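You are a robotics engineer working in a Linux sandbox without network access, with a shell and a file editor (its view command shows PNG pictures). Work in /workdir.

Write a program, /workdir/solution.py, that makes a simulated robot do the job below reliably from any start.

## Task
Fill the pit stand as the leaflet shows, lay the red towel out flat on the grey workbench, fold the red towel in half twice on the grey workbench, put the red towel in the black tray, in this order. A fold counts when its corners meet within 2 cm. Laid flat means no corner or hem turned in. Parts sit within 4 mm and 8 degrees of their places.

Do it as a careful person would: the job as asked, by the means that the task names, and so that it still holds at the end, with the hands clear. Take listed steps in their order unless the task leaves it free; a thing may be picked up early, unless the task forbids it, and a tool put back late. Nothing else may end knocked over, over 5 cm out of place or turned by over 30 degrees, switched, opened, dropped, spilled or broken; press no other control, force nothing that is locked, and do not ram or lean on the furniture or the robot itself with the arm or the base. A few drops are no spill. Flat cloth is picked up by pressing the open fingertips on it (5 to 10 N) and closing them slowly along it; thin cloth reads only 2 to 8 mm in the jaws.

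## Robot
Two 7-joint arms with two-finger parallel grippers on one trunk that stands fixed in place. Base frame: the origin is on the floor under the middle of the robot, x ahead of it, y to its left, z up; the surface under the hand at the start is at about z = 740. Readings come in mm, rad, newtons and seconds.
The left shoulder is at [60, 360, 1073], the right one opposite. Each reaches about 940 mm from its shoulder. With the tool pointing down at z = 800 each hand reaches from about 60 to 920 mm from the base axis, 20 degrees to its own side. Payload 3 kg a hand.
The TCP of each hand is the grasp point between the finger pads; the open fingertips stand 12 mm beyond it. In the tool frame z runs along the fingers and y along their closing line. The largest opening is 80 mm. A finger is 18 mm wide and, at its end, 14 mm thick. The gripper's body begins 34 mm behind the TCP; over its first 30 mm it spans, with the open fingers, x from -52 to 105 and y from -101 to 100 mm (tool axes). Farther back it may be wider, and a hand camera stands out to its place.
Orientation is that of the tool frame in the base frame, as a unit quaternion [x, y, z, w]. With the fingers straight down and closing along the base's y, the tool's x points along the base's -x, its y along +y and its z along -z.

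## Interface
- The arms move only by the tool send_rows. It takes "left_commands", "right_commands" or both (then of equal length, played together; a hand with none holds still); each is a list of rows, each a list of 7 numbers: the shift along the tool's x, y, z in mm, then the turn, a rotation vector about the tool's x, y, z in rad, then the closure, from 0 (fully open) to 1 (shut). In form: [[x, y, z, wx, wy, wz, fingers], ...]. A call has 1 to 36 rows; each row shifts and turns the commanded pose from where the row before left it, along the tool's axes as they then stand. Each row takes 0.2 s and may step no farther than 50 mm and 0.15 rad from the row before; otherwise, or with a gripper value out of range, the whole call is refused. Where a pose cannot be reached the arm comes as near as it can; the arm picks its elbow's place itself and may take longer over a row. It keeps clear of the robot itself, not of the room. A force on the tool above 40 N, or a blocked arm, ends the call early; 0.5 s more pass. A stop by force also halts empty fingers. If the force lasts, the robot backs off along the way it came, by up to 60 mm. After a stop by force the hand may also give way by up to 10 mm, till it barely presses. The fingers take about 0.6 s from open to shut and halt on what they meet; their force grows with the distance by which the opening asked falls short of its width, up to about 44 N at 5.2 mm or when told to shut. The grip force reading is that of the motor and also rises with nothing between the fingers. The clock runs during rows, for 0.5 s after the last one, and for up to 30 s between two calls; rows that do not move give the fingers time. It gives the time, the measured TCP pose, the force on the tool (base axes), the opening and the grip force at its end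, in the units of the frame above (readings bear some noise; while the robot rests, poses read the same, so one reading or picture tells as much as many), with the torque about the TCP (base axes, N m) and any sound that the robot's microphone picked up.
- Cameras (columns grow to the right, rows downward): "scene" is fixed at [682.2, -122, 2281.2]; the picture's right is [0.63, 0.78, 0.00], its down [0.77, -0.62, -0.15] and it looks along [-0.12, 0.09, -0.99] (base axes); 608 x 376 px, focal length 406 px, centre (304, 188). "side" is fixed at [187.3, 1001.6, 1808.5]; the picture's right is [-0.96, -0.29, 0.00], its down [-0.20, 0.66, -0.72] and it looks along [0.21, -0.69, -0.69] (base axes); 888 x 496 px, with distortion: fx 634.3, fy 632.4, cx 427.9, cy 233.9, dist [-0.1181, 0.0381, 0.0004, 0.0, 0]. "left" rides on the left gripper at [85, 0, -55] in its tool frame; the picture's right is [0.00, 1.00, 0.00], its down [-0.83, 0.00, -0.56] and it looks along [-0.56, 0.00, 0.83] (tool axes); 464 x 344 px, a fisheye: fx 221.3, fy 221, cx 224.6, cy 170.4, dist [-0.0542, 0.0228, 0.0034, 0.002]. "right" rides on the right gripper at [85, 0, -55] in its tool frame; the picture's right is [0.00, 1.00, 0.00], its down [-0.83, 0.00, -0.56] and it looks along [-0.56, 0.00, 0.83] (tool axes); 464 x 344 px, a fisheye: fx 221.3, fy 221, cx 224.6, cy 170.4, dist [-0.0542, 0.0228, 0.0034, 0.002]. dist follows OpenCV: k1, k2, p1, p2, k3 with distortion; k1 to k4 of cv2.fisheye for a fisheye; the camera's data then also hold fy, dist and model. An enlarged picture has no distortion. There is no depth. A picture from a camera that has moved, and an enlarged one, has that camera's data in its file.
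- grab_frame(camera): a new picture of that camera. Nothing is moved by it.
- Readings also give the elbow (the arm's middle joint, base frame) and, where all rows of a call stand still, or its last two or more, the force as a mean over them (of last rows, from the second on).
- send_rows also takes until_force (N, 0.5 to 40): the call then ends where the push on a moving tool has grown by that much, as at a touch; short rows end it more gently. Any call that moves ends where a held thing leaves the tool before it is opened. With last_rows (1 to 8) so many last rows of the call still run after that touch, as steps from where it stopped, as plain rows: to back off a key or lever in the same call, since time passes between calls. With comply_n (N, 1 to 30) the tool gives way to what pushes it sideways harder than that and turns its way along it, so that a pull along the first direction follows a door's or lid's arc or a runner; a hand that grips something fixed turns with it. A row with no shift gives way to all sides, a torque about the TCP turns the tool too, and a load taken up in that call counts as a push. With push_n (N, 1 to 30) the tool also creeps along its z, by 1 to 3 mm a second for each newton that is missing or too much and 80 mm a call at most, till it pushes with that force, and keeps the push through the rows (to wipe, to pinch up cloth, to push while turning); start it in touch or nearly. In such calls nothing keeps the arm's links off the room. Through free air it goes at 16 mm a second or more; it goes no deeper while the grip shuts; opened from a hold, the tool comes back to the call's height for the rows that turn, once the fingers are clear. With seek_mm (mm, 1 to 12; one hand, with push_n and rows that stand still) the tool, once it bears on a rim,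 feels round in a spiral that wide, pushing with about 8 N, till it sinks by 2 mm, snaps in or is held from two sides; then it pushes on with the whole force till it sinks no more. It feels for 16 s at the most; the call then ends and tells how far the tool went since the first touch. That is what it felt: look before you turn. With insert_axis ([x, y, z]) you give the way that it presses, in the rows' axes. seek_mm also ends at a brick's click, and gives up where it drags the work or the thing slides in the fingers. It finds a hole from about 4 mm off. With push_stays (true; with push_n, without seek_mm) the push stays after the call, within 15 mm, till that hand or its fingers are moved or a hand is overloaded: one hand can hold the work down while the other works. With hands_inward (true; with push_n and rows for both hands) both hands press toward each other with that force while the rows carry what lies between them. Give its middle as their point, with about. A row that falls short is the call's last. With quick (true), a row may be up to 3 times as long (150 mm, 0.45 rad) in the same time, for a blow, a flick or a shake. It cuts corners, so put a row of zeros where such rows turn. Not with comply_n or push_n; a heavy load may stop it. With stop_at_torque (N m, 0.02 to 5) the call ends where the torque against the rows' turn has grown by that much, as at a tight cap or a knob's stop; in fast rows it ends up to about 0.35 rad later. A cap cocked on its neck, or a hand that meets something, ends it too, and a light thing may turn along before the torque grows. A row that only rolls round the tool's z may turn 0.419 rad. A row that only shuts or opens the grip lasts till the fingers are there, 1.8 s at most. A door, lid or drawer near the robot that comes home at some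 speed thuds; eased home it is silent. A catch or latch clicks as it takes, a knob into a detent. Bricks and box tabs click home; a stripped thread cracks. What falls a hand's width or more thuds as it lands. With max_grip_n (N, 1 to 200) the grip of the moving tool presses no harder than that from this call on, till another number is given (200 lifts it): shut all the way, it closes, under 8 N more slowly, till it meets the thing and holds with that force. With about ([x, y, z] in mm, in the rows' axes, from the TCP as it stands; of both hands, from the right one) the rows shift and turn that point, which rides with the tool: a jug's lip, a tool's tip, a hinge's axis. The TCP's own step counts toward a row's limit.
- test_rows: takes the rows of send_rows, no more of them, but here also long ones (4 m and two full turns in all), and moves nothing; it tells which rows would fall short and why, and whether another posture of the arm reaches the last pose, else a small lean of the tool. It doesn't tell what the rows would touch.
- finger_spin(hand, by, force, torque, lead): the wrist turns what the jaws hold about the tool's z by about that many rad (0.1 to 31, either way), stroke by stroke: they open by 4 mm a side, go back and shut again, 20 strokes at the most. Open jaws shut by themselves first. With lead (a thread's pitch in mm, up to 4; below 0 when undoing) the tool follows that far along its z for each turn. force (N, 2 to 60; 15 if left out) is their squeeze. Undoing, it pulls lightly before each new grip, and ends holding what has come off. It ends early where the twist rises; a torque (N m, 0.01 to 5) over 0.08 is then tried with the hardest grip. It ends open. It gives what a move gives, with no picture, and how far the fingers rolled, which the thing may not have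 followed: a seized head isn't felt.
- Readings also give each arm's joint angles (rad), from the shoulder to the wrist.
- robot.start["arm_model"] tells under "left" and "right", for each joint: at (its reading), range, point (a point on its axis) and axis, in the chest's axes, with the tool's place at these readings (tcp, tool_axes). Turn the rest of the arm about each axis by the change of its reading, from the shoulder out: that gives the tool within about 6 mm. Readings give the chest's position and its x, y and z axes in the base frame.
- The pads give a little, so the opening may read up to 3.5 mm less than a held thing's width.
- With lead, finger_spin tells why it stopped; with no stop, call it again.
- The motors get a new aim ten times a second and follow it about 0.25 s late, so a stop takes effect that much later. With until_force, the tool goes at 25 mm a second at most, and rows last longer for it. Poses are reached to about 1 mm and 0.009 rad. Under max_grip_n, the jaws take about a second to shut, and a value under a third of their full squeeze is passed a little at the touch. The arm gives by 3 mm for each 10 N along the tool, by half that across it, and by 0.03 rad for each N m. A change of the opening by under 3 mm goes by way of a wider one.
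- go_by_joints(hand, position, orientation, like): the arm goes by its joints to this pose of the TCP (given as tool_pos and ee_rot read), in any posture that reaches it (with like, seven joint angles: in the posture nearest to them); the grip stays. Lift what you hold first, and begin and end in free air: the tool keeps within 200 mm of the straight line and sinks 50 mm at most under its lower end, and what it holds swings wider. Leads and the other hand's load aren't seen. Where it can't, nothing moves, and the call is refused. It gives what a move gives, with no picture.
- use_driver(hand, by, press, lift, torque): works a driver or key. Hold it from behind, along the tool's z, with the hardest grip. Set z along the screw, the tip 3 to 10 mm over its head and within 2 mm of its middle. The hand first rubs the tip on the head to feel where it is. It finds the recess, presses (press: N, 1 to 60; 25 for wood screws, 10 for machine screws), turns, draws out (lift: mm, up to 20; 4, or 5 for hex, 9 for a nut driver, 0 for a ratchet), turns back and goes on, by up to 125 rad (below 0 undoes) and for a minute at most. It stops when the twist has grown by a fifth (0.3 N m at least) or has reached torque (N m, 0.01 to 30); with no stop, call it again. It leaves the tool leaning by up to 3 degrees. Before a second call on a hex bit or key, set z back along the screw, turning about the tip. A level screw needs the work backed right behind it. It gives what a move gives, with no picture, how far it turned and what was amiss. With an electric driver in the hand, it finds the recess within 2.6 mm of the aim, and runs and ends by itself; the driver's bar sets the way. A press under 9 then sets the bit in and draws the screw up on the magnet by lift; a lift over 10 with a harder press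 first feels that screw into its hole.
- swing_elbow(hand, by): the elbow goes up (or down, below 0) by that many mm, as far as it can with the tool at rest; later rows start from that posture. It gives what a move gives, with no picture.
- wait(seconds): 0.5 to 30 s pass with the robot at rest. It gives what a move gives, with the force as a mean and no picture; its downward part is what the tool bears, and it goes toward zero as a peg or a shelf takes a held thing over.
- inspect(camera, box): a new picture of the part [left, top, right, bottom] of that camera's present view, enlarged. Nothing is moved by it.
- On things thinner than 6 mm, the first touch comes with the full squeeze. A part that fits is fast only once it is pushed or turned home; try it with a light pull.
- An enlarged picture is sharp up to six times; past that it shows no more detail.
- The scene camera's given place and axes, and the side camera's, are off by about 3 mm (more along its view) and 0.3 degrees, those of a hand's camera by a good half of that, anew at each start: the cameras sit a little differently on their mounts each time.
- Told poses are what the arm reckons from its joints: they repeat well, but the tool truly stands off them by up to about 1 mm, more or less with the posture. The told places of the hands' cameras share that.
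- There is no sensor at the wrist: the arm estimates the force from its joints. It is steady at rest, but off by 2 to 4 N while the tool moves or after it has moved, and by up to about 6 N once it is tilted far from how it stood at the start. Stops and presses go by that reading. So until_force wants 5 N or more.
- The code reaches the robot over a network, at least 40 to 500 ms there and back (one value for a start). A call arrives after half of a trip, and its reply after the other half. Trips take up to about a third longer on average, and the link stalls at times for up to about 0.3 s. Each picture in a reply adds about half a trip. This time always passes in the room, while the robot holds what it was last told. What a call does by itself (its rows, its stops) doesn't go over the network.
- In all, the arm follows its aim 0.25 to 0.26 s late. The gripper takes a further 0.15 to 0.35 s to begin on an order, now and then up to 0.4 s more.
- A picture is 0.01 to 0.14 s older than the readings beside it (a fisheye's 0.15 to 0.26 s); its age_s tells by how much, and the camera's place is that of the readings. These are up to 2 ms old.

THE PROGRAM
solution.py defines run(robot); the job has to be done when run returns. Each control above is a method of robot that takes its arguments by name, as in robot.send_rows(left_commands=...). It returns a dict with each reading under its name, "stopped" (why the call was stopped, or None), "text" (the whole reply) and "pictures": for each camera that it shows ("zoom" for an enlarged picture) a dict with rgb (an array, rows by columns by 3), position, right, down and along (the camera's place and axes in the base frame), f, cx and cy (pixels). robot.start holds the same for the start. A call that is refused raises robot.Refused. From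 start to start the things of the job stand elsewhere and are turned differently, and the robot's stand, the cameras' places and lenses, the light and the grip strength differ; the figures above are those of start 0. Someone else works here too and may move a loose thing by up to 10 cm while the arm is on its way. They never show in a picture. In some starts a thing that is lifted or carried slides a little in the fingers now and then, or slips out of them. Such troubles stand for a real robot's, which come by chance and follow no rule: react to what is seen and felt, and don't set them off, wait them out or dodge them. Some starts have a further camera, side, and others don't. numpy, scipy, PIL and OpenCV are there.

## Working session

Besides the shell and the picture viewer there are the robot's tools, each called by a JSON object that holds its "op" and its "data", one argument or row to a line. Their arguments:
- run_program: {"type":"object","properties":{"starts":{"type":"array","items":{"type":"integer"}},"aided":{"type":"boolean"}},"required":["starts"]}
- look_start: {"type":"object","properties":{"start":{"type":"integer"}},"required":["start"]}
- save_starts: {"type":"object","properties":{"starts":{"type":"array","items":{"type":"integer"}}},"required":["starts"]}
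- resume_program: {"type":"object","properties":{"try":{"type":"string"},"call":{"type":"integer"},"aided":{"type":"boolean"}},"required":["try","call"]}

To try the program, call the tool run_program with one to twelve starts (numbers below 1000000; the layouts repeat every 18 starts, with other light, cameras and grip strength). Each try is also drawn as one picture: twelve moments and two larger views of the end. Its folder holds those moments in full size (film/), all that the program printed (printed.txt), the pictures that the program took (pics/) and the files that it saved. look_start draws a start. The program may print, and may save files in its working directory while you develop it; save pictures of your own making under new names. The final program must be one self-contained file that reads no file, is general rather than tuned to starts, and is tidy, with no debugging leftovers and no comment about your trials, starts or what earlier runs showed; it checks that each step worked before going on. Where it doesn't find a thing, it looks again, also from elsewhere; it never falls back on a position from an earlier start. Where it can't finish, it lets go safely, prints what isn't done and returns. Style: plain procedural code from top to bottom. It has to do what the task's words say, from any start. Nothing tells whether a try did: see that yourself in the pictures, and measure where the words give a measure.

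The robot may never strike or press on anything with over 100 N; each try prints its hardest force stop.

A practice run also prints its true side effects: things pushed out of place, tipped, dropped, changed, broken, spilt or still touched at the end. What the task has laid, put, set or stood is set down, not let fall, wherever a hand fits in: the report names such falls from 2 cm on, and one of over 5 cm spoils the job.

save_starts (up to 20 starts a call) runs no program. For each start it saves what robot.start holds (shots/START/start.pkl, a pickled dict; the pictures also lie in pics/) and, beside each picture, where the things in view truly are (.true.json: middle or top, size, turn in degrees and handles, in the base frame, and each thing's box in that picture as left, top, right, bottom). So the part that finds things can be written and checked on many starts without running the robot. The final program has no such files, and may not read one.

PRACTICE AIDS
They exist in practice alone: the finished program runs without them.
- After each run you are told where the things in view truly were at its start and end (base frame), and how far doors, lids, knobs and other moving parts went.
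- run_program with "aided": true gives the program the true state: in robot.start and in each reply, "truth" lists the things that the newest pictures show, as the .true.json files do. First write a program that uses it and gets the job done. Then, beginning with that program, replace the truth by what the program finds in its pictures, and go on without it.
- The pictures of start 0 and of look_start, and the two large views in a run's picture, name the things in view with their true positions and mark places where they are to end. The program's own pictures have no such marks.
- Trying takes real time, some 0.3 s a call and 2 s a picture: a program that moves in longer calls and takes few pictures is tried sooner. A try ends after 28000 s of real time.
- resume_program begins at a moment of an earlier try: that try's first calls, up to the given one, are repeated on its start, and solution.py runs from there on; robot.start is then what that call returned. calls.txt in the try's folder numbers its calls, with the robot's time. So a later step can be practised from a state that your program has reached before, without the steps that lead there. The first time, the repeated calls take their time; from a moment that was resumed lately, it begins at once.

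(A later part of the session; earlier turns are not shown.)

```bash
cd /workdir && cat src/d_scene.py src/dev.py src/x1.py src/x2.py src/x3.py src/shim.py tmp/tl tmp/lg tmp/lib.py tmp/t2.py tmp/t4.py tmp/tv.py tmp/ed.py
```

```text
# ---------------------------------------------------------------- what is where

# The parts in the order of the leaflet's steps, each with its hole as the leaflet shows it from above.
LEAFLET = [('red', 'tube', -77.7, 26.6), ('yellow', 'tube', -35.8, 26.6), ('green', 'tube', 6.1, 26.6),
           ('black', 'battery', 46, 26.6), ('black', 'battery', 83.9, 26.6),
           ('purple', 'driver', -85.8, -27.1), ('orange', 'driver', -42.9, -27.1), ('teal', 'driver', 0, -27.1),
           ('pink', 'driver', 42.9, -27.1), ('silver', 'driver', 85.8, -27.1)]
HOLE_DEPTH = 17.0
BENCH_SIZE = np.array([820.0, 1230.0])
WHOLE_BENCH = (220, -720), (1120, 740)
LARGE_THINGS = {'stand': 'blue', 'board': 'wood', 'tray': 'black', 'leaflet': 'blue'}
# The boxes that the arms keep clear of. Those of the bench are the walls beside and behind it.
BULK = {'tube': [(np.eye(4), (25, 25, 53), 12.5), (np.eye(4), (15, 15, 67), 7.5), (np.eye(4), (5, 5, 78), 2.5)],
        'battery': [(np.eye(4), (18, 33, 58))], 'driver': [(np.eye(4), (19, 19, 92), 9.5)],
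        'stand': [(np.eye(4), (210, 104, STAND_HEIGHT))], 'board': [(shift(0, 0, -40), (240, 180, 1))],
        'tray': [(np.eye(4), (220, 210, 30))],
        'leaflet': [(turn([1, 0, 0], LEAFLET_SLOPE - 90) @ shift(0, 45, 0), (445, 110, 320)),
                    (shift(0, 110, 0), (440, 200, 20))],
        'bench': [(shift(0, -720, -700), (3000, 220, 3000)), (shift(515, 0, -700), (220, 3000, 3000))]}
ON_BACK, ON_SIDE = turn([1, 0, 0], 90), turn([0, 1, 0], 90)
RESTS = {'tube': [(np.eye(4), [0]), (raised(ON_BACK, 12.5), range(0, 360, 10))],
         'battery': [(np.eye(4), range(0, 180, 10)), (raised(ON_BACK, 16.5), range(0, 360, 10)),
                     (raised(ON_SIDE, 9), range(0, 360, 10))],
         'driver': [(raised(ON_BACK, 8.25), range(0, 360, 6))],
         'stand': [(np.eye(4), range(0, 360, 4))], 'board': [(np.eye(4), range(0, 180, 4))],
         'tray': [(np.eye(4), range(0, 180, 4))], 'leaflet': [(np.eye(4), range(-150, -28, 4))],
         'bench': [(np.eye(4), np.arange(-6, 6, 0.25))]}
SURE_SCORE = {'tube': 0.57, 'battery': 0.62, 'driver': 0.64}
ON_THE_LEVEL = np.array([10, 10, 0, 0, 0, .3])


def list_parts():
    S['poses'], S['held'], S['seen by'] = {}, {}, {}
    S['parts'] = [{'name': f'{colour} {kind} for hole {number}', 'colour': colour, 'kind': kind, 'seated': False,
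                   'let go': False, 'not at': [], 'hole': shift(x, y, STAND_HEIGHT)}
                  for number, (colour, kind, x, y) in enumerate(LEAFLET, 1)]


def seat_of(part, stand=None):
    """The pose of the part when it sits in its hole."""
    return raised((S['poses']['stand'] if stand is None else stand) @ part['hole'], -HOLE_DEPTH)


def stand_shape():
    return SHAPES['stand'] + [('mark', carry(p['hole'], RIMS[p['kind']])) for p in S['parts'] if not p['seated']]


def centre_of(part):
    return carry(S['poses'][part['name']], middle_of(SHAPES[part['kind']]))


def solid_of(kind, pose):
    return carry(pose, np.vstack([corners for _, corners in SHAPES[kind]]))


def apart(kind, a, b):
    """How far any point of the thing moves from one pose to the other."""
    return length(solid_of(kind, a) - solid_of(kind, b)).max()


def note(name, kind, pose):
    """Keeps where a thing is, also as an obstacle."""
    S['poses'][name] = pose
    S['obstacles'][name] = [block(pose @ foot, *form) for foot, *form in BULK[kind]]
    for part in S['parts']:
        if kind == 'stand' and part['seated']:
            note(part['name'], part['kind'], seat_of(part))


def note_heap(name, view, pixels, height):
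    """Keeps a heap of cloth as an obstacle, made of the largest circles that fit into its patch of a chart."""
    mask = np.zeros(view['rgb'].shape[:2], np.uint8)
    mask[tuple(pixels.T[::-1])] = 1
    depth = ndimage.distance_transform_edt(ndimage.binary_fill_holes(ndimage.binary_closing(mask, iterations=8)))
    S['obstacles'][name] = []
    while depth.max() > 8 and len(S['obstacles'][name]) < 12:
        _, radius, _, pixel = cv2.minMaxLoc(depth)
        size = 2 * radius, 2 * radius, min(height, radius + 12)
        S['obstacles'][name].append(block(shift(on_level(view, pixel, BENCH_Z)), size, radius))
        cv2.circle(depth, pixel, int(radius * 0.9), 0, -1)


def forget(name):
    S['poses'].pop(name, None)
    S['obstacles'].pop(name, None)


def level_distance(name, places):
    """How far the places are from the ground that a thing stands on."""
    heights = {pose[2, 3] for pose, _, _ in S['obstacles'][name]}
    return np.min([distance_to(name, places * (1, 1, 0) + z * UP) for z in heights], 0)


def bench_margin(places):
    """How far inside the bench's edge the places are."""
    return (BENCH_SIZE / 2 - np.abs(carry(inverse(S['poses']['bench']), places)[..., :2])).min(-1)


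def free_room(places, ignore=()):
    """How far the places on the bench are from its edge and from all that is on it."""
    return np.min([bench_margin(places)] + [level_distance(n, places) for n in S['obstacles'] if n not in ignore], 0)


def floor_at(place):
    """The height of what a loose part rests on at this place."""
    for name, height in (('stand', STAND_HEIGHT), ('board', BOARD_HEIGHT), ('tray', 4.0)):
        if name in S['obstacles'] and level_distance(name, place) < 5:
            return BENCH_Z + height
    return BENCH_Z


def middle_place(view):
    return on_level(view, np.array(view['rgb'].shape[1::-1]) / 2, BENCH_Z + 20)


def blank(view, points):
    """Rules out what lies within the points' outline in a view with feature maps."""
    if carry(inverse(view['pose']), points)[:, 2].min() > 20:
        hull = cv2.convexHull(np.round(project(view, points)).astype(np.int32))
        cv2.fillConvexPoly(view['maps'], hull, (0, 0, 0, 0))


def likely_places(view, blur, height, count, background=1.0):
    """The places where a patch, some four times the blur across, stands out most by the colour sought."""
    own = view['maps'][..., 0].copy()
    relief = cv2.GaussianBlur(own, (0, 0), blur) - background * cv2.GaussianBlur(own, (0, 0), 2.5 * blur)
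    peaks = np.argwhere((relief == ndimage.maximum_filter(relief, 6 * blur)) & (relief > 0.04))
    peaks = peaks[np.argsort(-relief[tuple(peaks.T)])[:count]]
    return list(on_level(view, peaks[:, ::-1], BENCH_Z + height))


def find_bench(view):
    maps = features(view, 'pale', middle_place(view), 3.0)
    score, pose = search(maps, SHAPES['bench'], RESTS['bench'], middle_place(view), 160)
    return pose if score > 0.15 else None


def find_large(view, kind):
    """The pose of the stand, the board, the tray or the leaflet in the view, or None."""
    shape = stand_shape() if kind == 'stand' else SHAPES[kind]
    maps = features(view, LARGE_THINGS[kind], middle_place(view), 3.0)
    if kind == 'leaflet' and 'stand' in S['poses']:
        blank(maps, solid_of('stand', S['poses']['stand']))
    found = [search(maps, shape, RESTS[kind], place, 200 if kind == 'leaflet' else 90)
             for place in likely_places(maps, 12, middle_of(shape)[2], 2, 0.5)]
    score, pose = max(found, key=lambda entry: entry[0], default=(0, None))
    return refine(view, shape, pose, ON_THE_LEVEL, 4.0)[0] if score > 0.48 else None


def find_part(view, part, near=None, reach=25.0, lenience=0.0):
    """The pose of a loose part near a place, or anywhere on a chart; None if it is not seen."""
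    shape, maps = SHAPES[part['kind']], features(view, part['colour'], middle_place(view), 1.1)
    before_leaflet = -6 if part['kind'] == 'driver' else 45
    blank(maps, solid_of('leaflet', S['poses']['leaflet'] @ shift(on_leaflet((0, before_leaflet))[0])))
    for twin in S['parts']:
        if twin is not part and twin['colour'] == part['colour'] and twin['name'] in S['poses']:
            blank(maps, solid_of(twin['kind'], S['poses'][twin['name']]))
    places = [(near, reach)]
    if near is None:
        pixels = np.dstack(np.meshgrid(*map(np.arange, maps['maps'].shape[1::-1])))
        maps['maps'] *= (bench_margin(on_level(maps, pixels, BENCH_Z + 30)) > -25)[..., None]
        for pose in part['not at']:
            blank(maps, solid_of(part['kind'], pose))
        places = [(place, reach) for place in likely_places(maps, 7, 25, 8)]
        if part['colour'] == 'silver':
            places = [(middle_place(view), 600), (place_of(S['poses'].get('board', S['poses']['bench'])), 130)]
    found = [search(maps, shape, RESTS[part['kind']], *place, floor_at) for place in places]
    score, pose = max(found, key=lambda entry: entry[0], default=(0, None))
    S['score'] = score
    if score < SURE_SCORE[part['kind']] - lenience:
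        return None
    return refine(view, shape, pose, ON_THE_LEVEL)[0]


def charts(zoom=3.0, area=WHOLE_BENCH):
    """Charts of the bench, one after the other: from the fixed cameras, then from the hands held over it."""
    for camera in S['fixed']:
        yield chart(camera, *area, zoom)
    for hand, aside in (('left', -180), ('left', 40), ('right', 150)):
        try:
            park(OTHER[hand])
            rise(hand)
            lookout = pointing_down(shoulder(hand) + (440, aside, 70), 0, -30)
            go_to_one_of(hand, [{'poses': [lookout @ turn(UP, spin)], 'cost': abs(spin) / 30} for spin in (-60, -30, 30, 60)])
        except Trouble:
            continue
        yield chart(hand, *area, 2.0)


def survey():
    """Finds all that is not known: the large things and the loose parts."""
    for hand in HANDS:
        calibrate(hand)
        park(hand, off_the_bench=True)
        calibrate(hand)
    for view in charts():
        for kind in ['bench', *LARGE_THINGS]:
            if kind not in S['poses']:
                pose = find_bench(view) if kind == 'bench' else find_large(view, kind)
                if pose is not None:
                    note(kind, kind, pose)
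                    S['seen by'][kind] = view['camera']
        heaps = patches(coloured(balanced(view), 'orange') > 0.3)
        if 'shirt' not in S['obstacles'] and heaps and len(heaps[0]) > 6000:
            note_heap('shirt', view, heaps[0], 70)
            S['seen by']['shirt'] = view['camera']
        heaps = patches(coloured(balanced(view), 'red') > 0.3)
        if 'towel' not in S['obstacles'] and heaps and len(heaps[0]) > 6000:
            note_heap('towel', view, heaps[0], 60)
            S['seen by']['towel'] = view['camera']
        if 'bench' not in S['poses'] or 'leaflet' not in S['poses']:
            continue
        for part in S['parts']:
            pose = None if part['name'] in S['poses'] else find_part(view, part)
            if pose is not None:
                note(part['name'], part['kind'], pose)
                S['seen by'][part['name']] = view['camera']
        if all(name in S['poses'] for name in [*LARGE_THINGS, *(p['name'] for p in S['parts'])]):
            return


def calibrate(hand):
    """Finds how far the hand's camera sits off its told place, by where it sees the open fingers' pads."""
    if S['drift'][hand].any() or width_of(hand) < FULL_OPENING - 1:
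        return
    tool = pose_of(hand)
    view = look(hand, carry(tool, box_corners((0, 0, 4), (24, 118, 30))))
    starts = [shift(deeper * unit(place_of(tool - view['pose']))) @ tool for deeper in range(-12, 13, 3)]
    fits = [refine(view, SHAPES['pads'], start, np.array([8, 8, 8, 0, 0, 0]), 1.5)
            for start in best_matches(view, SHAPES['pads'], 'black', starts, 0.6)]
    pose, share = max(fits, key=lambda fit: fit[1])
    log('calibrate', hand, share, place_of(pose - tool) @ view['pose'][:3, :3])
    if share > 0.6:
        S['drift'][hand] = place_of(tool - pose) @ view['pose'][:3, :3]


def correct_drift(camera, drift):
    """Shifts a fixed camera, and all that it has found, by what it was seen to be off."""
    if camera in HANDS or length(drift) > 25:
        return
    S['drift'][camera] = S['drift'][camera] + drift @ S['cameras'][camera]['pose'][:3, :3]
    for name in S['obstacles']:
        if S['seen by'].get(name) == camera:
            S['obstacles'][name] = [(shift(drift) @ pose, *form) for pose, *form in S['obstacles'][name]]
            if name in S['poses']:
                S['poses'][name] = shift(drift) @ S['poses'][name]


import pickle, time
np.set_printoptions(precision=1, suppress=True, linewidth=200)
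def log(*a):
    with open('log.txt','a') as f: print('%6.1f #%d'%(S['now'].get('time_s',0),S.get('ncall',0)),*a,file=f)
_call=call
def call(control,**a):
    S['ncall']=S.get('ncall',0)+1
    r=_call(control,**a)
    for l in r['text'].split('\n'):
        if not l.startswith(('left_','right_','time_s','chest','left joints','right joints','stops so')) and len(l)>6 and 'of its own' not in l: log('  >>',control,l[:260])
    if r.get('truth'): S['lasttruth']=r['truth']
    for t in r.get('truth') or []:
        S.setdefault('truth',{})[t['name']]=t
    return r
def keep(v):
    S['nview']=n=S.get('nview',0)+1; v['n']=n
    pickle.dump(dict(v,truth=S.get('lasttruth'),now={k:x for k,x in S['now'].items() if k not in('pictures','text','arm_model','truth')}),open('v%03d.pkl'%n,'wb')); log('view',n,v['camera'])
    return v
_look=look; _chart=chart
def look(*a,**k): return keep(_look(*a,**k))
def chart(*a,**k): return keep(_chart(*a,**k))
import traceback
def _wrap(name,after):
    f=globals()[name]
    def g(*a,**k):
        r=f(*a,**k); after(r,*a,**k); return r
    globals()[name]=g
_wrap('find_part',lambda r,v,p,*a,**k: log('find',p['name'],v['camera'],'%.2f'%S['score'],None if r is None else (carry(r,middle_of(SHAPES[p['kind']])),r[:3,2])))
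_pick=pick
def pick(*a): log('plan',S['plan']); return _pick(*a)
_wrap('look_at_held',lambda r,h: log('held',h,S['score'],'w %.1f'%width_of(h),place_of(S['held'][h][1]),S['held'][h][1][:3,2]*57.3,err(S['held'][h][0],r,pose_of(h))))
def err(part,pose,tool):
    c=carry(pose,middle_of(SHAPES[part['kind']])); ts=[t for t in S.get('lasttruth') or [] if part['kind'] in t['name']]
    if not ts: return ''
    t=min(ts,key=lambda t:length(t['centre']-c)); tilt=np.degrees(np.arccos(np.clip(pose[2,2],-1,1)))
    return 'err %.1f %.1f %.1f / %.0f'%(*((c-t['centre'])@tool[:3,:3]),min(tilt-t['tilt'],tilt-180+t['tilt'],key=abs))
def run(robot):
    prepare(robot); read_cameras(); list_parts()
    pickle.dump(robot.start,open('start.pkl','wb'))
    try:
        survey(); fill_stand()
    except Exception as e: log(traceback.format_exc()); print(repr(e))
PAR={}
def tw(tag):
    t=[t for t in S.get('lasttruth') or [] if t['name']=='red towel']
    if t:
        c=np.array(t[0]['own_corners']); d=length(c[:,None,:2]-c[None,:,:2])
        log('TOWEL',tag,t[0]['lies_open'],'top',t[0]['top_z'],c.astype(int).tolist(),np.sort(d[np.triu_indices(4,1)]).round())
def peek(tag):
    keep(enlarge('right',(90,50),(360,290))); tw(tag)
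def seen():
    t=see_towel(); tw('seen'); log('size',t['size'],'short %.0f'%shortfall(t),'quad',quadrangle(t)[:,:2].astype(int).tolist()); return t
def run(robot):
    prepare(robot); read_cameras(); list_parts(); S.update({'tray slid':np.zeros(3),'spreads':0})
    pickle.dump(robot.start,open('start.pkl','wb'))
    h=int(abs(robot.start['pictures']['scene']['position'][0])*10)
    PAR.update(close=([],[36,28,20,12,6])[h%2],edge=180); log(PAR)
    try:
        survey(); look_down_on_stand(); forget('towel')
        for p in S['parts'][:5]:
            if centre_of(p)[1]<S['poses']['bench'][1,3]+215: persist(seat_part,free_hands,p)
        for _ in range(7):
            t=seen()
            if shortfall(t)<14 and t['size'].min()>280: break
            lay_flat(t)
        pickle.dump({k:v for k,v in S.items() if k not in('robot','now')},open('S.pkl','wb'))
        fold(quadrangle(t),FOLD_AWAY,1); fold(quadrangle(seen()),FOLD_SIDEWAYS,2); put_in_tray(seen()); seen()
    except Exception as e: log(traceback.format_exc()); print(repr(e))
def run(robot):
    resume(robot)
    first=True; k=0
    for op,n,F in [(44,1,7),(44,10,7),(60,1,7),(60,12,7),(76,16,7),(76,1,7),(30,8,7),(44,10,4),(60,12,4),(44,10,12),(60,12,12),(30,8,12)]:
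        t=true_towel(); c=np.array(t['own_corners']); a,b=(c[0]+c[3])/2,(c[1]+c[2])/2; u=unit(at_height(b-a,0)); v=np.cross(u,UP)
        p=at_height(a+(b-a)*(.5,.22,.78)[k%3]+v*(50,100)[k//3%2],762); k+=1
        T=pointing_down(p,heading(v)+180)@shift(0,0,-12)
        if first: park('right'); go_to_one_of('right',[{'poses':[raised(T,100),T],'cost':0}]); first=False
        S['opening']['right']=op; move({'right':[raised(T,30),T]})
        move({'right':8*[op]+list(np.linspace(op,0,n+1)[1:])+3*[0.]},push_n=F,may_stop=True)
        z,w=pose_of('right')[2,3],width_of('right')
        move({'right':[raised(T,25)]},may_stop=True); look('right',box_corners(p,(160,160,60))); t=true_towel()
        print(op,n,F,'z %.1f w %.1f -> %.1f'%(z,w,width_of('right')),t['top_z'],(np.array(t['own_corners'])-c)@u)
        move({'right':[raised(T,-6),12.,24.,40.,60.,raised(T,30)]},may_stop=True)

ARM={'left': {'at': [0.06615, -0.40177, 0.07959, 2.5206, 0.03665, 1.02189, 0.12078], 'range': [[-2.86234, 2.86234], [-1.72788, 1.72788], [-2.86234, 2.86234], [0.10472, 3.03687], [-2.86234, 2.86234], [-0.57596, 3.12414], [-3.64774, 2.07694]], 'point': [[60.0, 360.0, 0.0], [60.0, 360.0, 0.0], [-63.3, 368.2, 290.8], [11.8, 356.6, 323.0], [379.3, 309.1, 193.0], [379.3, 309.1, 193.0], [466.7, 298.5, 86.0]], 'axis': [[0.0, 0.0, -1.0], [0.0661, 0.9978, 0.0], [0.3903, -0.0259, -0.9203], [0.1389, 0.9898, 0.0311], [-0.8469, 0.1025, 0.5217], [0.1201, 0.9928, -0.0001], [0.0, 0.0001, 1.0]], 'slides': [False, False, False, False, False, False, False], 'tcp': [466.7, 298.5, -14.0], 'tool_axes': [[-1.0, -0.0004, 0.0], [-0.0004, 1.0, -0.0001], [0.0, -0.0001, -1.0]]}, 'right': {'at': [0.52674, -0.03142, 0.07679, 2.28656, 0.00314, 0.88698, 0.60074], 'range': [[-2.86234, 2.86234], [-1.72788, 1.72788], [-2.86234, 2.86234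], [0.10472, 3.03687], [-2.86234, 2.86234], [-0.57596, 3.12414], [-3.64774, 2.07694]], 'point': [[60.0, -360.0, 0.0], [60.0, -360.0, 0.0], [51.4, -365.0, 315.8], [119.3, -318.2, 318.4], [407.5, -120.1, 139.6], [407.5, -120.1, 139.6], [480.0, -70.3, 32.6]], 'axis': [[0.0, 0.0, 1.0], [-0.5028, 0.8644, 0.0], [-0.0272, -0.0158, 0.9995], [-0.5676, 0.8233, -0.0024], [0.6388, 0.4385, -0.6321], [-0.5659, 0.8245, 0.0001], [-0.0005, -0.0002, -1.0]], 'slides': [False, False, False, False, False, False, False], 'tcp': [479.9, -70.3, -67.4], 'tool_axes': [[-1.0, -0.0007, 0.0005], [-0.0007, 1.0, -0.0002], [-0.0005, -0.0002, -1.0]]}}
def resume(robot):
    st=dict(robot.start); st.update(robot.wait(seconds=0.5)); st['pictures']={}; st['arm_model']=ARM; st.setdefault('chest position',[0.0, 0.2, 1072.9])
    for c in ('scene','side','left','right'):
        try: st['pictures'][c]=robot.grab_frame(camera=c)['pictures'][c]
        except robot.Refused: pass
    class R:
        start=st
        def __getattr__(self,k): return getattr(robot,k)
    prepare(R()); read_cameras(); list_parts()
def true_towel():
    call('inspect',camera='scene',box=[int(x) for x in np.ravel(box_about('scene',box_corners((560,-80,740),(500,700,0))))]); return S['truth']['red towel']
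#!/bin/bash
grep -E "TOWEL|pinched|pairs|drag|spread|follow|size|tray|TROUBLE|heard|stopped|\{'f|$2" runs/$1/log.txt | grep -v 'view ' | sed -E 's/array//g; s/np.float[0-9]*//g; s/([0-9]\.[0-9][0-9])[0-9]+/\1/g; s/ +/ /g; s/, /,/g' | cut -c1-190
#!/bin/bash
# lg run from to [exclude]
awk -v a=$2 -v b=$3 '$1+0>a && $1+0<b' /workdir/runs/$1/log.txt | sed 's/np.float64//g; s/ for hole//; s/; the commanded.*//; s/array//g; s/the force on the tool changed by as much as was asked/touch/' | grep -v -E "${4:-PART|plan}" | cut -c1-190 | awk '/ view /{v=$4; next} {print v, $0}' | sed -E 's/ +/ /g'
import pickle,time,json,sys,glob,os
sys.path.insert(0,'/workdir/tmp')
from truth import truth
def load(*parts):
    for p in parts: exec(compile(open(f'/workdir/src/{p}.py').read(),p,'exec'),globals())
load('a_core','b_cam')
np.set_printoptions(precision=2,suppress=True,linewidth=200)
def V(run,n): return pickle.load(open(f'/workdir/runs/{run}/v{n:03d}.pkl','rb'))
def rect(v,pose,xr,yr,res):
    xs=np.arange(xr[0],xr[1],res)+res/2; ys=np.arange(yr[1],yr[0],-res)-res/2
    g=np.stack(list(np.meshgrid(xs,ys))+[np.zeros((len(ys),len(xs)))],-1)
    return sample(v['rgb'],project(v,carry(pose,g)))[:,:,::-1].copy()
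def grid(im,xr,yr,res,step=10):
    for x in range(int(np.ceil(xr[0]/step))*step,int(xr[1])+1,step):
        c=int((x-xr[0])/res); cv2.line(im,(c,0),(c,6),(0,255,255),1); cv2.putText(im,str(x),(c-8,18),0,.33,(0,255,255),1)
        for y in range(int(np.ceil(yr[0]/step))*step,int(yr[1])+1,step): cv2.circle(im,(c,int((yr[1]-y)/res)),1,(0,255,255),-1)
    for y in range(int(np.ceil(yr[0]/step))*step,int(yr[1])+1,step):
        r=int((yr[1]-y)/res); cv2.putText(im,str(y),(0,r+4),0,.33,(0,255,255),1)
    return im
def show(ims,cols=3,name='a'):
    h=max(i.shape[0] for i in ims); w=max(i.shape[1] for i in ims); R=np.zeros((h*((len(ims)+cols-1)//cols),w*min(cols,len(ims)),3),np.uint8)
    for k,i in enumerate(ims):
        if i.ndim==2: i=np.dstack([i]*3)
        R[k//cols*h:k//cols*h+i.shape[0],k%cols*w:k%cols*w+i.shape[1]]=i
    cv2.imwrite(f'/workdir/tmp/{name}.png',R)
load('c_fit')
RUNS=['014_start18']+[os.path.basename(r) for r in sorted(glob.glob('/workdir/runs/015*'))]
class Rb: Refused=KeyError
def begin(run):
    r=Rb(); r.start=pickle.load(open(f'/workdir/runs/{run}/start.pkl','rb')); prepare(r); read_cameras(); return truth(int(run.split('start')[1])%18)
def draw(im,v,shape,pose,col=(0,255,255),k=1):
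    for u in project(v,outline(v,shape,pose)[0]): cv2.circle(im,tuple((((u+.5)*k-.5)*16).astype(int)),6,col,-1,cv2.LINE_AA,4)
    return im
def bgr(v,k=1): return cv2.resize(v['rgb'][:,:,::-1],None,fx=k,fy=k,interpolation=cv2.INTER_AREA if k<1 else cv2.INTER_CUBIC)
os.system('rm -f /workdir/tmp/a.png')
load('d_scene')

def whole(r):
    a,b=V(r,1),V(r,9); v=dict(a); v['rgb']=np.hstack([a['rgb'][:,:720],b['rgb'][50:,250:]]); return v

def true_scene(s):
    r=Rb(); r.start=pickle.load(open(f'/workdir/shots/{s}/start.pkl','rb')); prepare(r); read_cameras(); T=truth(s); list_parts()
    b=np.array([t for t in T if t['name']=='grey workbench'][0]['top'])
    note('bench','bench',shift(b)); note('board','board',shift(b+[-140,250,0])@turn(UP,90))
    lf=[t for t in T if 'leaflet' in t['name']] or [{'centre':b+[160,160,0],'yaw':-90}]
    note('leaflet','leaflet',shift(at_height(lf[0]['centre'],740))@turn(UP,lf[0]['yaw'])@shift(0,-96.5,0))
    t=[t for t in T if t['name']=='pit stand'][0]; note('stand','stand',shift(at_height(t['centre'],740))@turn(UP,t['yaw']))
    t=[t for t in T if t['name']=='towel tray'][0]; note('tray','tray',shift(at_height(t['top'],740))@turn(UP,t['yaw']))
    left=list(T)
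    for p in S['parts']:
        t=[t for t in left if p['kind'] in t['name'] and (p['colour'] in t['name'] or p['kind']=='battery')][0]; left.remove(t)
        R=turn(UP,t['yaw'])
        if t['tilt']>45: R=R@(turn([1,0,0],-90) if t['centre'][2]>750 else turn([0,1,0],90))
        note(p['name'],p['kind'],shift(t['centre'])@R@shift(-middle_of(SHAPES[p['kind']])))
    return T
def put_arm(hand,q):
    P=tool_poses(hand,np.array([q]))[0]; S['now'].update({hand+'_joint angles':list(q),hand+'_tool_pos':P[:3,3],hand+'_ee_rot':Rotation.from_matrix(P[:3,:3]).as_quat()})
def fake_park(hand):
    place = shoulder(hand) + {'left': (130, 330, -60), 'right': (330, 20, -40)}[hand]
    put_arm(hand,ways_to_do(hand,[{'poses':[pointing_down(place,heading(place-shoulder(hand))+180)],'cost':0}],80)[0]['joints'][0])
load('e_stand'); log=lambda *a:None
def cal_from_start():
    global look
    old=look; look=lambda h,p: dict(present_view(h),camera=h)
    for h in HANDS: calibrate(h)
    look=old
def VC(run,n):
    v=V(run,n); S['now'].update(v['now']); return dict(v,pose=camera_pose(v)@shift(S['drift'][v['camera']])) if 'along' in v else v
def fake_look(h,pts):
    w=present_view(h); eye=place_of(w['pose']); v=dict(camera=h,pose=frame(eye,w['pose'][:3,1],np.mean(pts,0)-eye),f=300.,cx=232.,cy=232.)
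    v['rgb']=sample(w['rgb'],project(w,eye+100*rays(v,np.dstack(np.meshgrid(np.arange(464),np.arange(464)))))); return v
def cal_from_start():
    global look
    old=look; look=fake_look
    for h in HANDS: calibrate(h)
    look=old
def VV(run,n):
    v=V(run,n); S['now'].update(v['now']); return v
def true_stand(v):
    t=[t for t in v['truth'] if t['name']=='pit stand'][0]; return shift(at_height(t['centre'],740))@turn(UP,t['yaw'])
exec(open('/workdir/tmp/lib.py').read()); load('f_cloth','g_towel'); log=print
def filled(s):
    T=true_scene(s)
    for p in S['parts']: note_seated(p)
    fake_park('left'); fake_park('right'); return T
if __name__=='__main__':
  for s in range(18):
    filled(s); t0=time.time(); print(s,end=' ')
    try: choose_sheet()
    except Trouble as e: print(e)
  print(time.time()-t0)
__name__='x'; exec(open('/workdir/tmp/t2.py').read()); log=lambda *a:None
def c(corners,layers):
    p=plan_strokes(folding_strokes(corners,layers),['tray']); return '%2.0f'%p['cost'] if p else '--'
for s in map(int,sys.argv[1:]):
    filled(s); sheet0,aside=choose_sheet(); o='%2d'%s; t0=time.time()
    for dx,dy,a in ((0,0,0),(-20,-30,20),(-30,-30,-20)):
        sheet=shift(dx,dy,0)@sheet0@turn(UP,a); q=rectangle(sheet,TOWEL_SIZE); o+=' || '+c(q,1)
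        for h in (73,-73):
            r=rectangle(sheet@shift(h,0,0),(147,312)); o+=' |'
            for order in ([1,2,3,0],[2,1,0,3]): o+=' '+c(r[order],2)
    print(o,'%.0fs'%(time.time()-t0),flush=True)
# tv.py size cols run:n ...
exec(open('/workdir/tmp/lib.py').read())
W=int(sys.argv[1]); ims=[]
for a in sys.argv[3:]:
    if ':' in a: run,a=a.split(':'); run=os.path.basename(glob.glob('/workdir/runs/%s*'%run.replace('_','_start'))[0])
    v=V(run,int(a)); im=bgr(v)
    if 'along' not in v:
        m=patches(coloured(balanced(v),'towel')>.5)[0]; c=(m.min(0)+m.max(0))/2; w=int(np.ptp(m,axis=0).max()+50); im=cv2.getRectSubPix(im,(w,w),tuple(map(float,c)))
    k=W/max(im.shape[:2]); im=cv2.resize(im,None,fx=k,fy=k,interpolation=cv2.INTER_AREA); im=cv2.convertScaleAbs(im,alpha=1.35); cv2.putText(im,run[-2:]+':'+a,(3,14),0,.5,(0,255,255),1); ims.append(im)
show(ims,int(sys.argv[2]))
def edit(path):
    global s,p
    if 'p' in globals(): open(p,'w').write(s)
    p=path and '/workdir/src/'+path+'.py'
    if p: s=open(p).read()
def rep(a,b,n=1):
    global s
    assert s.count(a)>=1,a
    s=s.replace(a,b) if n==0 else s.replace(a,b,n)
def between(a,b,new):
    global s
    i=s.index(a); j=s.index(b,i) if b else len(s); s=s[:i]+new+s[j:]
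```

```bash
cd /workdir && ./mk a_core b_cam c_fit d_scene e_stand f_cloth g_towel dev x2 && echo built
```

```text
built
```

{"op": "run_program", "data": {
  "starts": [20,21,22,23,27,32],
  "aided": true
}}

```text
start 20: the program ran to its end; ended at 468 s after 214 calls; force stops 0; side effects: towel tray was pushed out of place; picture: runs/021_start20/film.png
truly, at the start (base frame, mm): pit stand middle [446.0, 336.0, 751.0], turned -101.0 degrees; red oil tube middle [754.0, 160.0, 779.0], turned -24.0 degrees; yellow oil tube middle [591.0, 508.0, 779.0], turned -92.0 degrees; green oil tube middle [744.0, 327.0, 779.0], turned 42.0 degrees; hard case battery middle [530.0, 484.0, 769.0], turned -163.0 degrees; hard case battery middle [687.0, 141.0, 769.0], turned -6.0 degrees; purple nut driver middle [596.0, 290.0, 754.0], turned -90.0 degrees; orange nut driver middle [596.0, 386.0, 754.0], turned -90.0 degrees; teal nut driver middle [596.0, 194.0, 754.0], turned -90.0 degrees; pink nut driver middle [596.0, 338.0, 754.0], turned -90.0 degrees; silver nut driver middle [596.0, 242.0, 754.0], turned -90.0 degrees; red towel middle [778.0, -360.0, 759.0], its own corners [[756.0, -335.0, 743.0], [670.0, -404.0, 743.0], [888.0, -458.0, 744.0], [825.0, -215.0, 744.0]], 38% lying open; grey workbench top [770.0, 40.0, 740.0], turned 90.0 degrees; towel tray top [489.0, -333.0, 744.0], turned -89.0 degrees; pit kit board middle [630.0, 290.0, 743.0], turned -90.0 degrees; black tray middle [489.0, -333.0, 755.0], turned -89.0 degrees
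truly, at the end (base frame, mm): pit stand middle [446.0, 336.0, 751.0], turned -101.0 degrees; red oil tube middle [486.0, 408.0, 784.0], turned -20.0 degrees; yellow oil tube middle [591.0, 508.0, 779.0], turned -92.0 degrees; green oil tube middle [744.0, 327.0, 779.0], turned 42.0 degrees; hard case battery middle [530.0, 484.0, 769.0], turned -163.0 degrees; hard case battery middle [455.0, 249.0, 774.0], turned 79.0 degrees; purple nut driver middle [596.0, 290.0, 754.0], turned -90.0 degrees; orange nut driver middle [596.0, 386.0, 754.0], turned -90.0 degrees; teal nut driver middle [596.0, 194.0, 754.0], turned -90.0 degrees; pink nut driver middle [596.0, 338.0, 754.0], turned -90.0 degrees; silver nut driver middle [596.0, 242.0, 754.0], turned -90.0 degrees; red towel middle [620.0, -80.0, 747.0], its own corners [[695.0, -228.0, 758.0], [689.0, -230.0, 743.0], [692.0, 68.0, 743.0], [690.0, 65.0, 767.0]], 50% lying open; grey workbench top [770.0, 40.0, 740.0], turned 90.0 degrees; towel tray top [490.0, -401.0, 744.0], turned -89.0 degrees; black tray middle [490.0, -401.0, 755.0], turned -89.0 degrees
Trouble('the left arm has no clear way')

start 21: the program ran to its end; ended at 330 s after 177 calls; force stops 0; side effects: towel tray was pushed out of place; picture: runs/021_start21/film.png
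truly, at the start (base frame, mm): pit stand middle [326.0, 386.0, 751.0], turned -86.0 degrees; red oil tube middle [520.0, 205.0, 779.0], turned -15.0 degrees; yellow oil tube middle [646.0, 308.0, 779.0], turned 105.0 degrees; green oil tube middle [576.0, 413.0, 785.0], turned -38.0 degrees; hard case battery middle [683.0, 375.0, 769.0], turned 145.0 degrees; hard case battery middle [410.0, 178.0, 769.0], turned -75.0 degrees; purple nut driver middle [496.0, 340.0, 754.0], turned -90.0 degrees; orange nut driver middle [496.0, 436.0, 754.0], turned -90.0 degrees; teal nut driver middle [496.0, 244.0, 754.0], turned -90.0 degrees; pink nut driver middle [496.0, 388.0, 754.0], turned -90.0 degrees; silver nut driver middle [496.0, 292.0, 754.0], turned -90.0 degrees; red towel middle [700.0, -229.0, 759.0], its own corners [[665.0, -208.0, 743.0], [618.0, -326.0, 743.0], [835.0, -287.0, 744.0], [669.0, -76.0, 744.0]], 42% lying open; grey workbench top [670.0, 90.0, 740.0], turned 90.0 degrees; towel tray top [393.0, -282.0, 744.0], turned -96.0 degrees; pit kit board middle [530.0, 340.0, 743.0], turned -90.0 degrees; black tray middle [393.0, -282.0, 755.0], turned -96.0 degrees
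truly, at the end (base frame, mm): pit stand middle [326.0, 386.0, 751.0], turned -86.0 degrees; red oil tube middle [346.0, 466.0, 784.0], turned -65.0 degrees; yellow oil tube middle [349.0, 424.0, 784.0], turned 168.0 degrees; green oil tube middle [576.0, 413.0, 785.0], turned -38.0 degrees; hard case battery middle [683.0, 375.0, 769.0], turned 145.0 degrees; hard case battery middle [358.0, 304.0, 774.0], turned -86.0 degrees; purple nut driver middle [496.0, 340.0, 754.0], turned -90.0 degrees; orange nut driver middle [496.0, 436.0, 754.0], turned -90.0 degrees; teal nut driver middle [496.0, 244.0, 754.0], turned -90.0 degrees; pink nut driver middle [496.0, 388.0, 754.0], turned -90.0 degrees; silver nut driver middle [496.0, 292.0, 754.0], turned -90.0 degrees; red towel middle [538.0, -47.0, 747.0], its own corners [[593.0, 110.0, 743.0], [608.0, -207.0, 745.0], [609.0, -196.0, 751.0], [606.0, 113.0, 746.0]], 50% lying open; grey workbench top [670.0, 90.0, 740.0], turned 90.0 degrees; towel tray top [393.0, -359.0, 744.0], turned -96.0 degrees; black tray middle [393.0, -359.0, 755.0], turned -96.0 degrees
Trouble('the left arm has no clear way')

start 22: the program ran to its end; ended at 434 s after 275 calls; force stops 0; side effects: none; picture: runs/021_start22/film.png
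truly, at the start (base frame, mm): pit stand middle [387.0, 261.0, 751.0], turned -97.0 degrees; red oil tube middle [724.0, 90.0, 779.0], turned 100.0 degrees; yellow oil tube middle [573.0, 404.0, 779.0], turned 76.0 degrees; green oil tube middle [717.0, 183.0, 779.0], turned -37.0 degrees; hard case battery middle [543.0, 86.0, 769.0], turned -61.0 degrees; hard case battery middle [718.0, 257.0, 769.0], turned 145.0 degrees; purple nut driver middle [546.0, 240.0, 754.0], turned -90.0 degrees; orange nut driver middle [546.0, 336.0, 754.0], turned -90.0 degrees; teal nut driver middle [546.0, 144.0, 754.0], turned -90.0 degrees; pink nut driver middle [546.0, 288.0, 754.0], turned -90.0 degrees; silver nut driver middle [546.0, 192.0, 754.0], turned -90.0 degrees; red towel middle [735.0, -366.0, 758.0], its own corners [[715.0, -350.0, 743.0], [627.0, -409.0, 743.0], [859.0, -451.0, 744.0], [787.0, -225.0, 744.0]], 36% lying open; grey workbench top [720.0, -10.0, 740.0], turned 90.0 degrees; towel tray top [435.0, -377.0, 744.0], turned -92.0 degrees; pit kit board middle [580.0, 240.0, 743.0], turned -90.0 degrees; pit stand leaflet middle [855.0, 140.0, 873.0], turned -90.0 degrees
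truly, at the end (base frame, mm): pit stand middle [387.0, 261.0, 751.0], turned -97.0 degrees; red oil tube middle [421.0, 336.0, 784.0], turned 172.0 degrees; yellow oil tube middle [573.0, 404.0, 779.0], turned 76.0 degrees; green oil tube middle [412.0, 252.0, 784.0], turned 26.0 degrees; hard case battery middle [403.0, 175.0, 774.0], turned 83.0 degrees; hard case battery middle [718.0, 257.0, 769.0], turned 145.0 degrees; purple nut driver middle [546.0, 240.0, 754.0], turned -90.0 degrees; orange nut driver middle [546.0, 336.0, 754.0], turned -90.0 degrees; teal nut driver middle [546.0, 144.0, 754.0], turned -90.0 degrees; pink nut driver middle [546.0, 288.0, 754.0], turned -90.0 degrees; silver nut driver middle [546.0, 192.0, 754.0], turned -90.0 degrees; red towel middle [565.0, -124.0, 754.0], its own corners [[635.0, -173.0, 759.0], [609.0, -181.0, 743.0], [587.0, -185.0, 784.0], [627.0, -208.0, 745.0]], 26% lying open; grey workbench top [720.0, -10.0, 740.0], turned 90.0 degrees; towel tray top [435.0, -377.0, 744.0], turned -92.0 degrees; black tray middle [435.0, -377.0, 755.0], turned -92.0 degrees; pit stand leaflet middle [855.0, 140.0, 873.0], turned -90.0 degrees
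Trouble('the left arm has no clear way')

start 23: the program ran to its end; ended at 328 s after 207 calls; force stops 0; side effects: towel tray was pushed out of place; picture: runs/021_start23/film.png
truly, at the start (base frame, mm): pit stand middle [332.0, 299.0, 751.0], turned -95.0 degrees; red oil tube middle [669.0, 175.0, 779.0], turned 86.0 degrees; yellow oil tube middle [480.0, 156.0, 779.0], turned 0.0 degrees; green oil tube middle [673.0, 223.0, 779.0], turned 12.0 degrees; hard case battery middle [586.0, 377.0, 775.0], turned -158.0 degrees; hard case battery middle [650.0, 355.0, 769.0], turned 6.0 degrees; purple nut driver middle [496.0, 290.0, 754.0], turned -90.0 degrees; orange nut driver middle [496.0, 386.0, 754.0], turned -90.0 degrees; teal nut driver middle [496.0, 194.0, 754.0], turned -90.0 degrees; pink nut driver middle [496.0, 338.0, 754.0], turned -90.0 degrees; silver nut driver middle [496.0, 242.0, 754.0], turned -90.0 degrees; red towel middle [686.0, -277.0, 758.0], its own corners [[669.0, -256.0, 743.0], [577.0, -318.0, 743.0], [793.0, -379.0, 743.0], [739.0, -134.0, 744.0]], 37% lying open; grey workbench top [670.0, 40.0, 740.0], turned 90.0 degrees; towel tray top [397.0, -271.0, 744.0], turned -80.0 degrees; pit kit board middle [530.0, 290.0, 743.0], turned -90.0 degrees; black tray middle [397.0, -271.0, 755.0], turned -80.0 degrees
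truly, at the end (base frame, mm): pit stand middle [332.0, 299.0, 751.0], turned -95.0 degrees; red oil tube middle [364.0, 375.0, 784.0], turned -154.0 degrees; yellow oil tube middle [361.0, 332.0, 784.0], turned -152.0 degrees; green oil tube middle [357.0, 291.0, 784.0], turned 143.0 degrees; hard case battery middle [586.0, 377.0, 775.0], turned -158.0 degrees; hard case battery middle [650.0, 355.0, 769.0], turned 6.0 degrees; purple nut driver middle [496.0, 290.0, 754.0], turned -90.0 degrees; orange nut driver middle [496.0, 386.0, 754.0], turned -90.0 degrees; teal nut driver middle [496.0, 194.0, 754.0], turned -90.0 degrees; pink nut driver middle [496.0, 338.0, 754.0], turned -90.0 degrees; silver nut driver middle [496.0, 242.0, 754.0], turned -90.0 degrees; red towel middle [562.0, -143.0, 755.0], its own corners [[507.0, -90.0, 783.0], [639.0, -206.0, 743.0], [648.0, -195.0, 748.0], [656.0, -216.0, 765.0]], 27% lying open; grey workbench top [670.0, 40.0, 740.0], turned 90.0 degrees; towel tray top [398.0, -400.0, 744.0], turned -80.0 degrees; black tray middle [398.0, -400.0, 755.0], turned -80.0 degrees
Trouble('the left arm has no clear way')

start 27: the program ran to its end; ended at 258 s after 168 calls; force stops 0; side effects: towel tray was pushed out of place; picture: runs/021_start27/film.png
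truly, at the start (base frame, mm): pit stand middle [355.0, 290.0, 751.0], turned -90.0 degrees; red oil tube middle [630.0, 122.0, 779.0], turned 15.0 degrees; yellow oil tube middle [665.0, 214.0, 779.0], turned 144.0 degrees; green oil tube middle [678.0, 304.0, 779.0], turned 95.0 degrees; hard case battery middle [275.0, 328.0, 769.0], turned 21.0 degrees; hard case battery middle [681.0, 389.0, 769.0], turned 72.0 degrees; purple nut driver middle [496.0, 290.0, 754.0], turned -90.0 degrees; orange nut driver middle [496.0, 386.0, 754.0], turned -90.0 degrees; teal nut driver middle [496.0, 194.0, 754.0], turned -90.0 degrees; pink nut driver middle [496.0, 338.0, 754.0], turned -90.0 degrees; silver nut driver middle [496.0, 242.0, 754.0], turned -90.0 degrees; red towel middle [686.0, -309.0, 758.0], its own corners [[666.0, -287.0, 743.0], [573.0, -346.0, 743.0], [814.0, -394.0, 744.0], [749.0, -175.0, 744.0]], 37% lying open; grey workbench top [670.0, 40.0, 740.0], turned 90.0 degrees; towel tray top [395.0, -267.0, 744.0], turned -87.0 degrees; pit kit board middle [530.0, 290.0, 743.0], turned -90.0 degrees; black tray middle [395.0, -267.0, 755.0], turned -87.0 degrees
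truly, at the end (base frame, mm): pit stand middle [355.0, 290.0, 751.0], turned -90.0 degrees; red oil tube middle [381.0, 368.0, 784.0], turned 134.0 degrees; yellow oil tube middle [381.0, 327.0, 784.0], turned 160.0 degrees; green oil tube middle [678.0, 304.0, 779.0], turned 95.0 degrees; hard case battery middle [275.0, 328.0, 769.0], turned 21.0 degrees; hard case battery middle [681.0, 389.0, 769.0], turned 72.0 degrees; purple nut driver middle [496.0, 290.0, 754.0], turned -90.0 degrees; orange nut driver middle [496.0, 386.0, 754.0], turned -90.0 degrees; teal nut driver middle [496.0, 194.0, 754.0], turned -90.0 degrees; pink nut driver middle [496.0, 338.0, 754.0], turned -90.0 degrees; silver nut driver middle [496.0, 242.0, 754.0], turned -90.0 degrees; red towel middle [486.0, -81.0, 743.0], its own corners [[608.0, 99.0, 743.0], [655.0, -215.0, 746.0], [363.0, -262.0, 747.0], [321.0, 48.0, 757.0]], 100% lying open; grey workbench top [670.0, 40.0, 740.0], turned 90.0 degrees; towel tray top [396.0, -396.0, 744.0], turned -87.0 degrees; black tray middle [396.0, -396.0, 755.0], turned -87.0 degrees; pit kit board middle [530.0, 290.0, 743.0], turned -90.0 degrees
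Trouble('the towel is no longer where it was')

start 32: the program ran to its end; ended at 415 s after 205 calls; force stops 0; side effects: towel tray was pushed out of place; picture: runs/021_start32/film.png
truly, at the start (base frame, mm): pit stand middle [364.0, 344.0, 751.0], turned -94.0 degrees; red oil tube middle [275.0, 341.0, 779.0], turned 6.0 degrees; yellow oil tube middle [518.0, 111.0, 779.0], turned -44.0 degrees; green oil tube middle [676.0, 372.0, 779.0], turned -170.0 degrees; hard case battery middle [615.0, 252.0, 775.0], turned -147.0 degrees; hard case battery middle [646.0, 452.0, 769.0], turned 162.0 degrees; purple nut driver middle [496.0, 340.0, 754.0], turned -90.0 degrees; orange nut driver middle [496.0, 436.0, 754.0], turned -90.0 degrees; teal nut driver middle [496.0, 244.0, 754.0], turned -90.0 degrees; pink nut driver middle [496.0, 388.0, 754.0], turned -90.0 degrees; silver nut driver middle [496.0, 292.0, 754.0], turned -90.0 degrees; red towel middle [683.0, -316.0, 759.0], its own corners [[670.0, -287.0, 743.0], [573.0, -337.0, 743.0], [789.0, -418.0, 743.0], [758.0, -196.0, 745.0]], 34% lying open; grey workbench top [670.0, 90.0, 740.0], turned 90.0 degrees; towel tray top [397.0, -283.0, 744.0], turned -87.0 degrees; pit kit board middle [530.0, 340.0, 743.0], turned -90.0 degrees; pit stand leaflet middle [822.0, 242.0, 873.0], turned -95.0 degrees
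truly, at the end (base frame, mm): pit stand middle [362.0, 346.0, 751.0], turned -94.0 degrees; red oil tube middle [275.0, 341.0, 779.0], turned 6.0 degrees; yellow oil tube middle [390.0, 380.0, 784.0], turned 26.0 degrees; green oil tube middle [676.0, 372.0, 779.0], turned -170.0 degrees; hard case battery middle [382.0, 260.0, 774.0], turned 86.0 degrees; hard case battery middle [646.0, 452.0, 769.0], turned 162.0 degrees; purple nut driver middle [496.0, 340.0, 754.0], turned -90.0 degrees; orange nut driver middle [496.0, 436.0, 754.0], turned -90.0 degrees; teal nut driver middle [496.0, 244.0, 754.0], turned -90.0 degrees; pink nut driver middle [496.0, 388.0, 754.0], turned -90.0 degrees; silver nut driver middle [496.0, 292.0, 754.0], turned -90.0 degrees; red towel middle [567.0, -135.0, 752.0], its own corners [[654.0, -171.0, 743.0], [651.0, -171.0, 748.0], [664.0, -189.0, 747.0], [644.0, -184.0, 764.0]], 28% lying open; grey workbench top [670.0, 90.0, 740.0], turned 90.0 degrees; towel tray top [396.0, -374.0, 744.0], turned -87.0 degrees; black tray middle [396.0, -374.0, 755.0], turned -87.0 degrees
Trouble('the left arm has no clear way')
```

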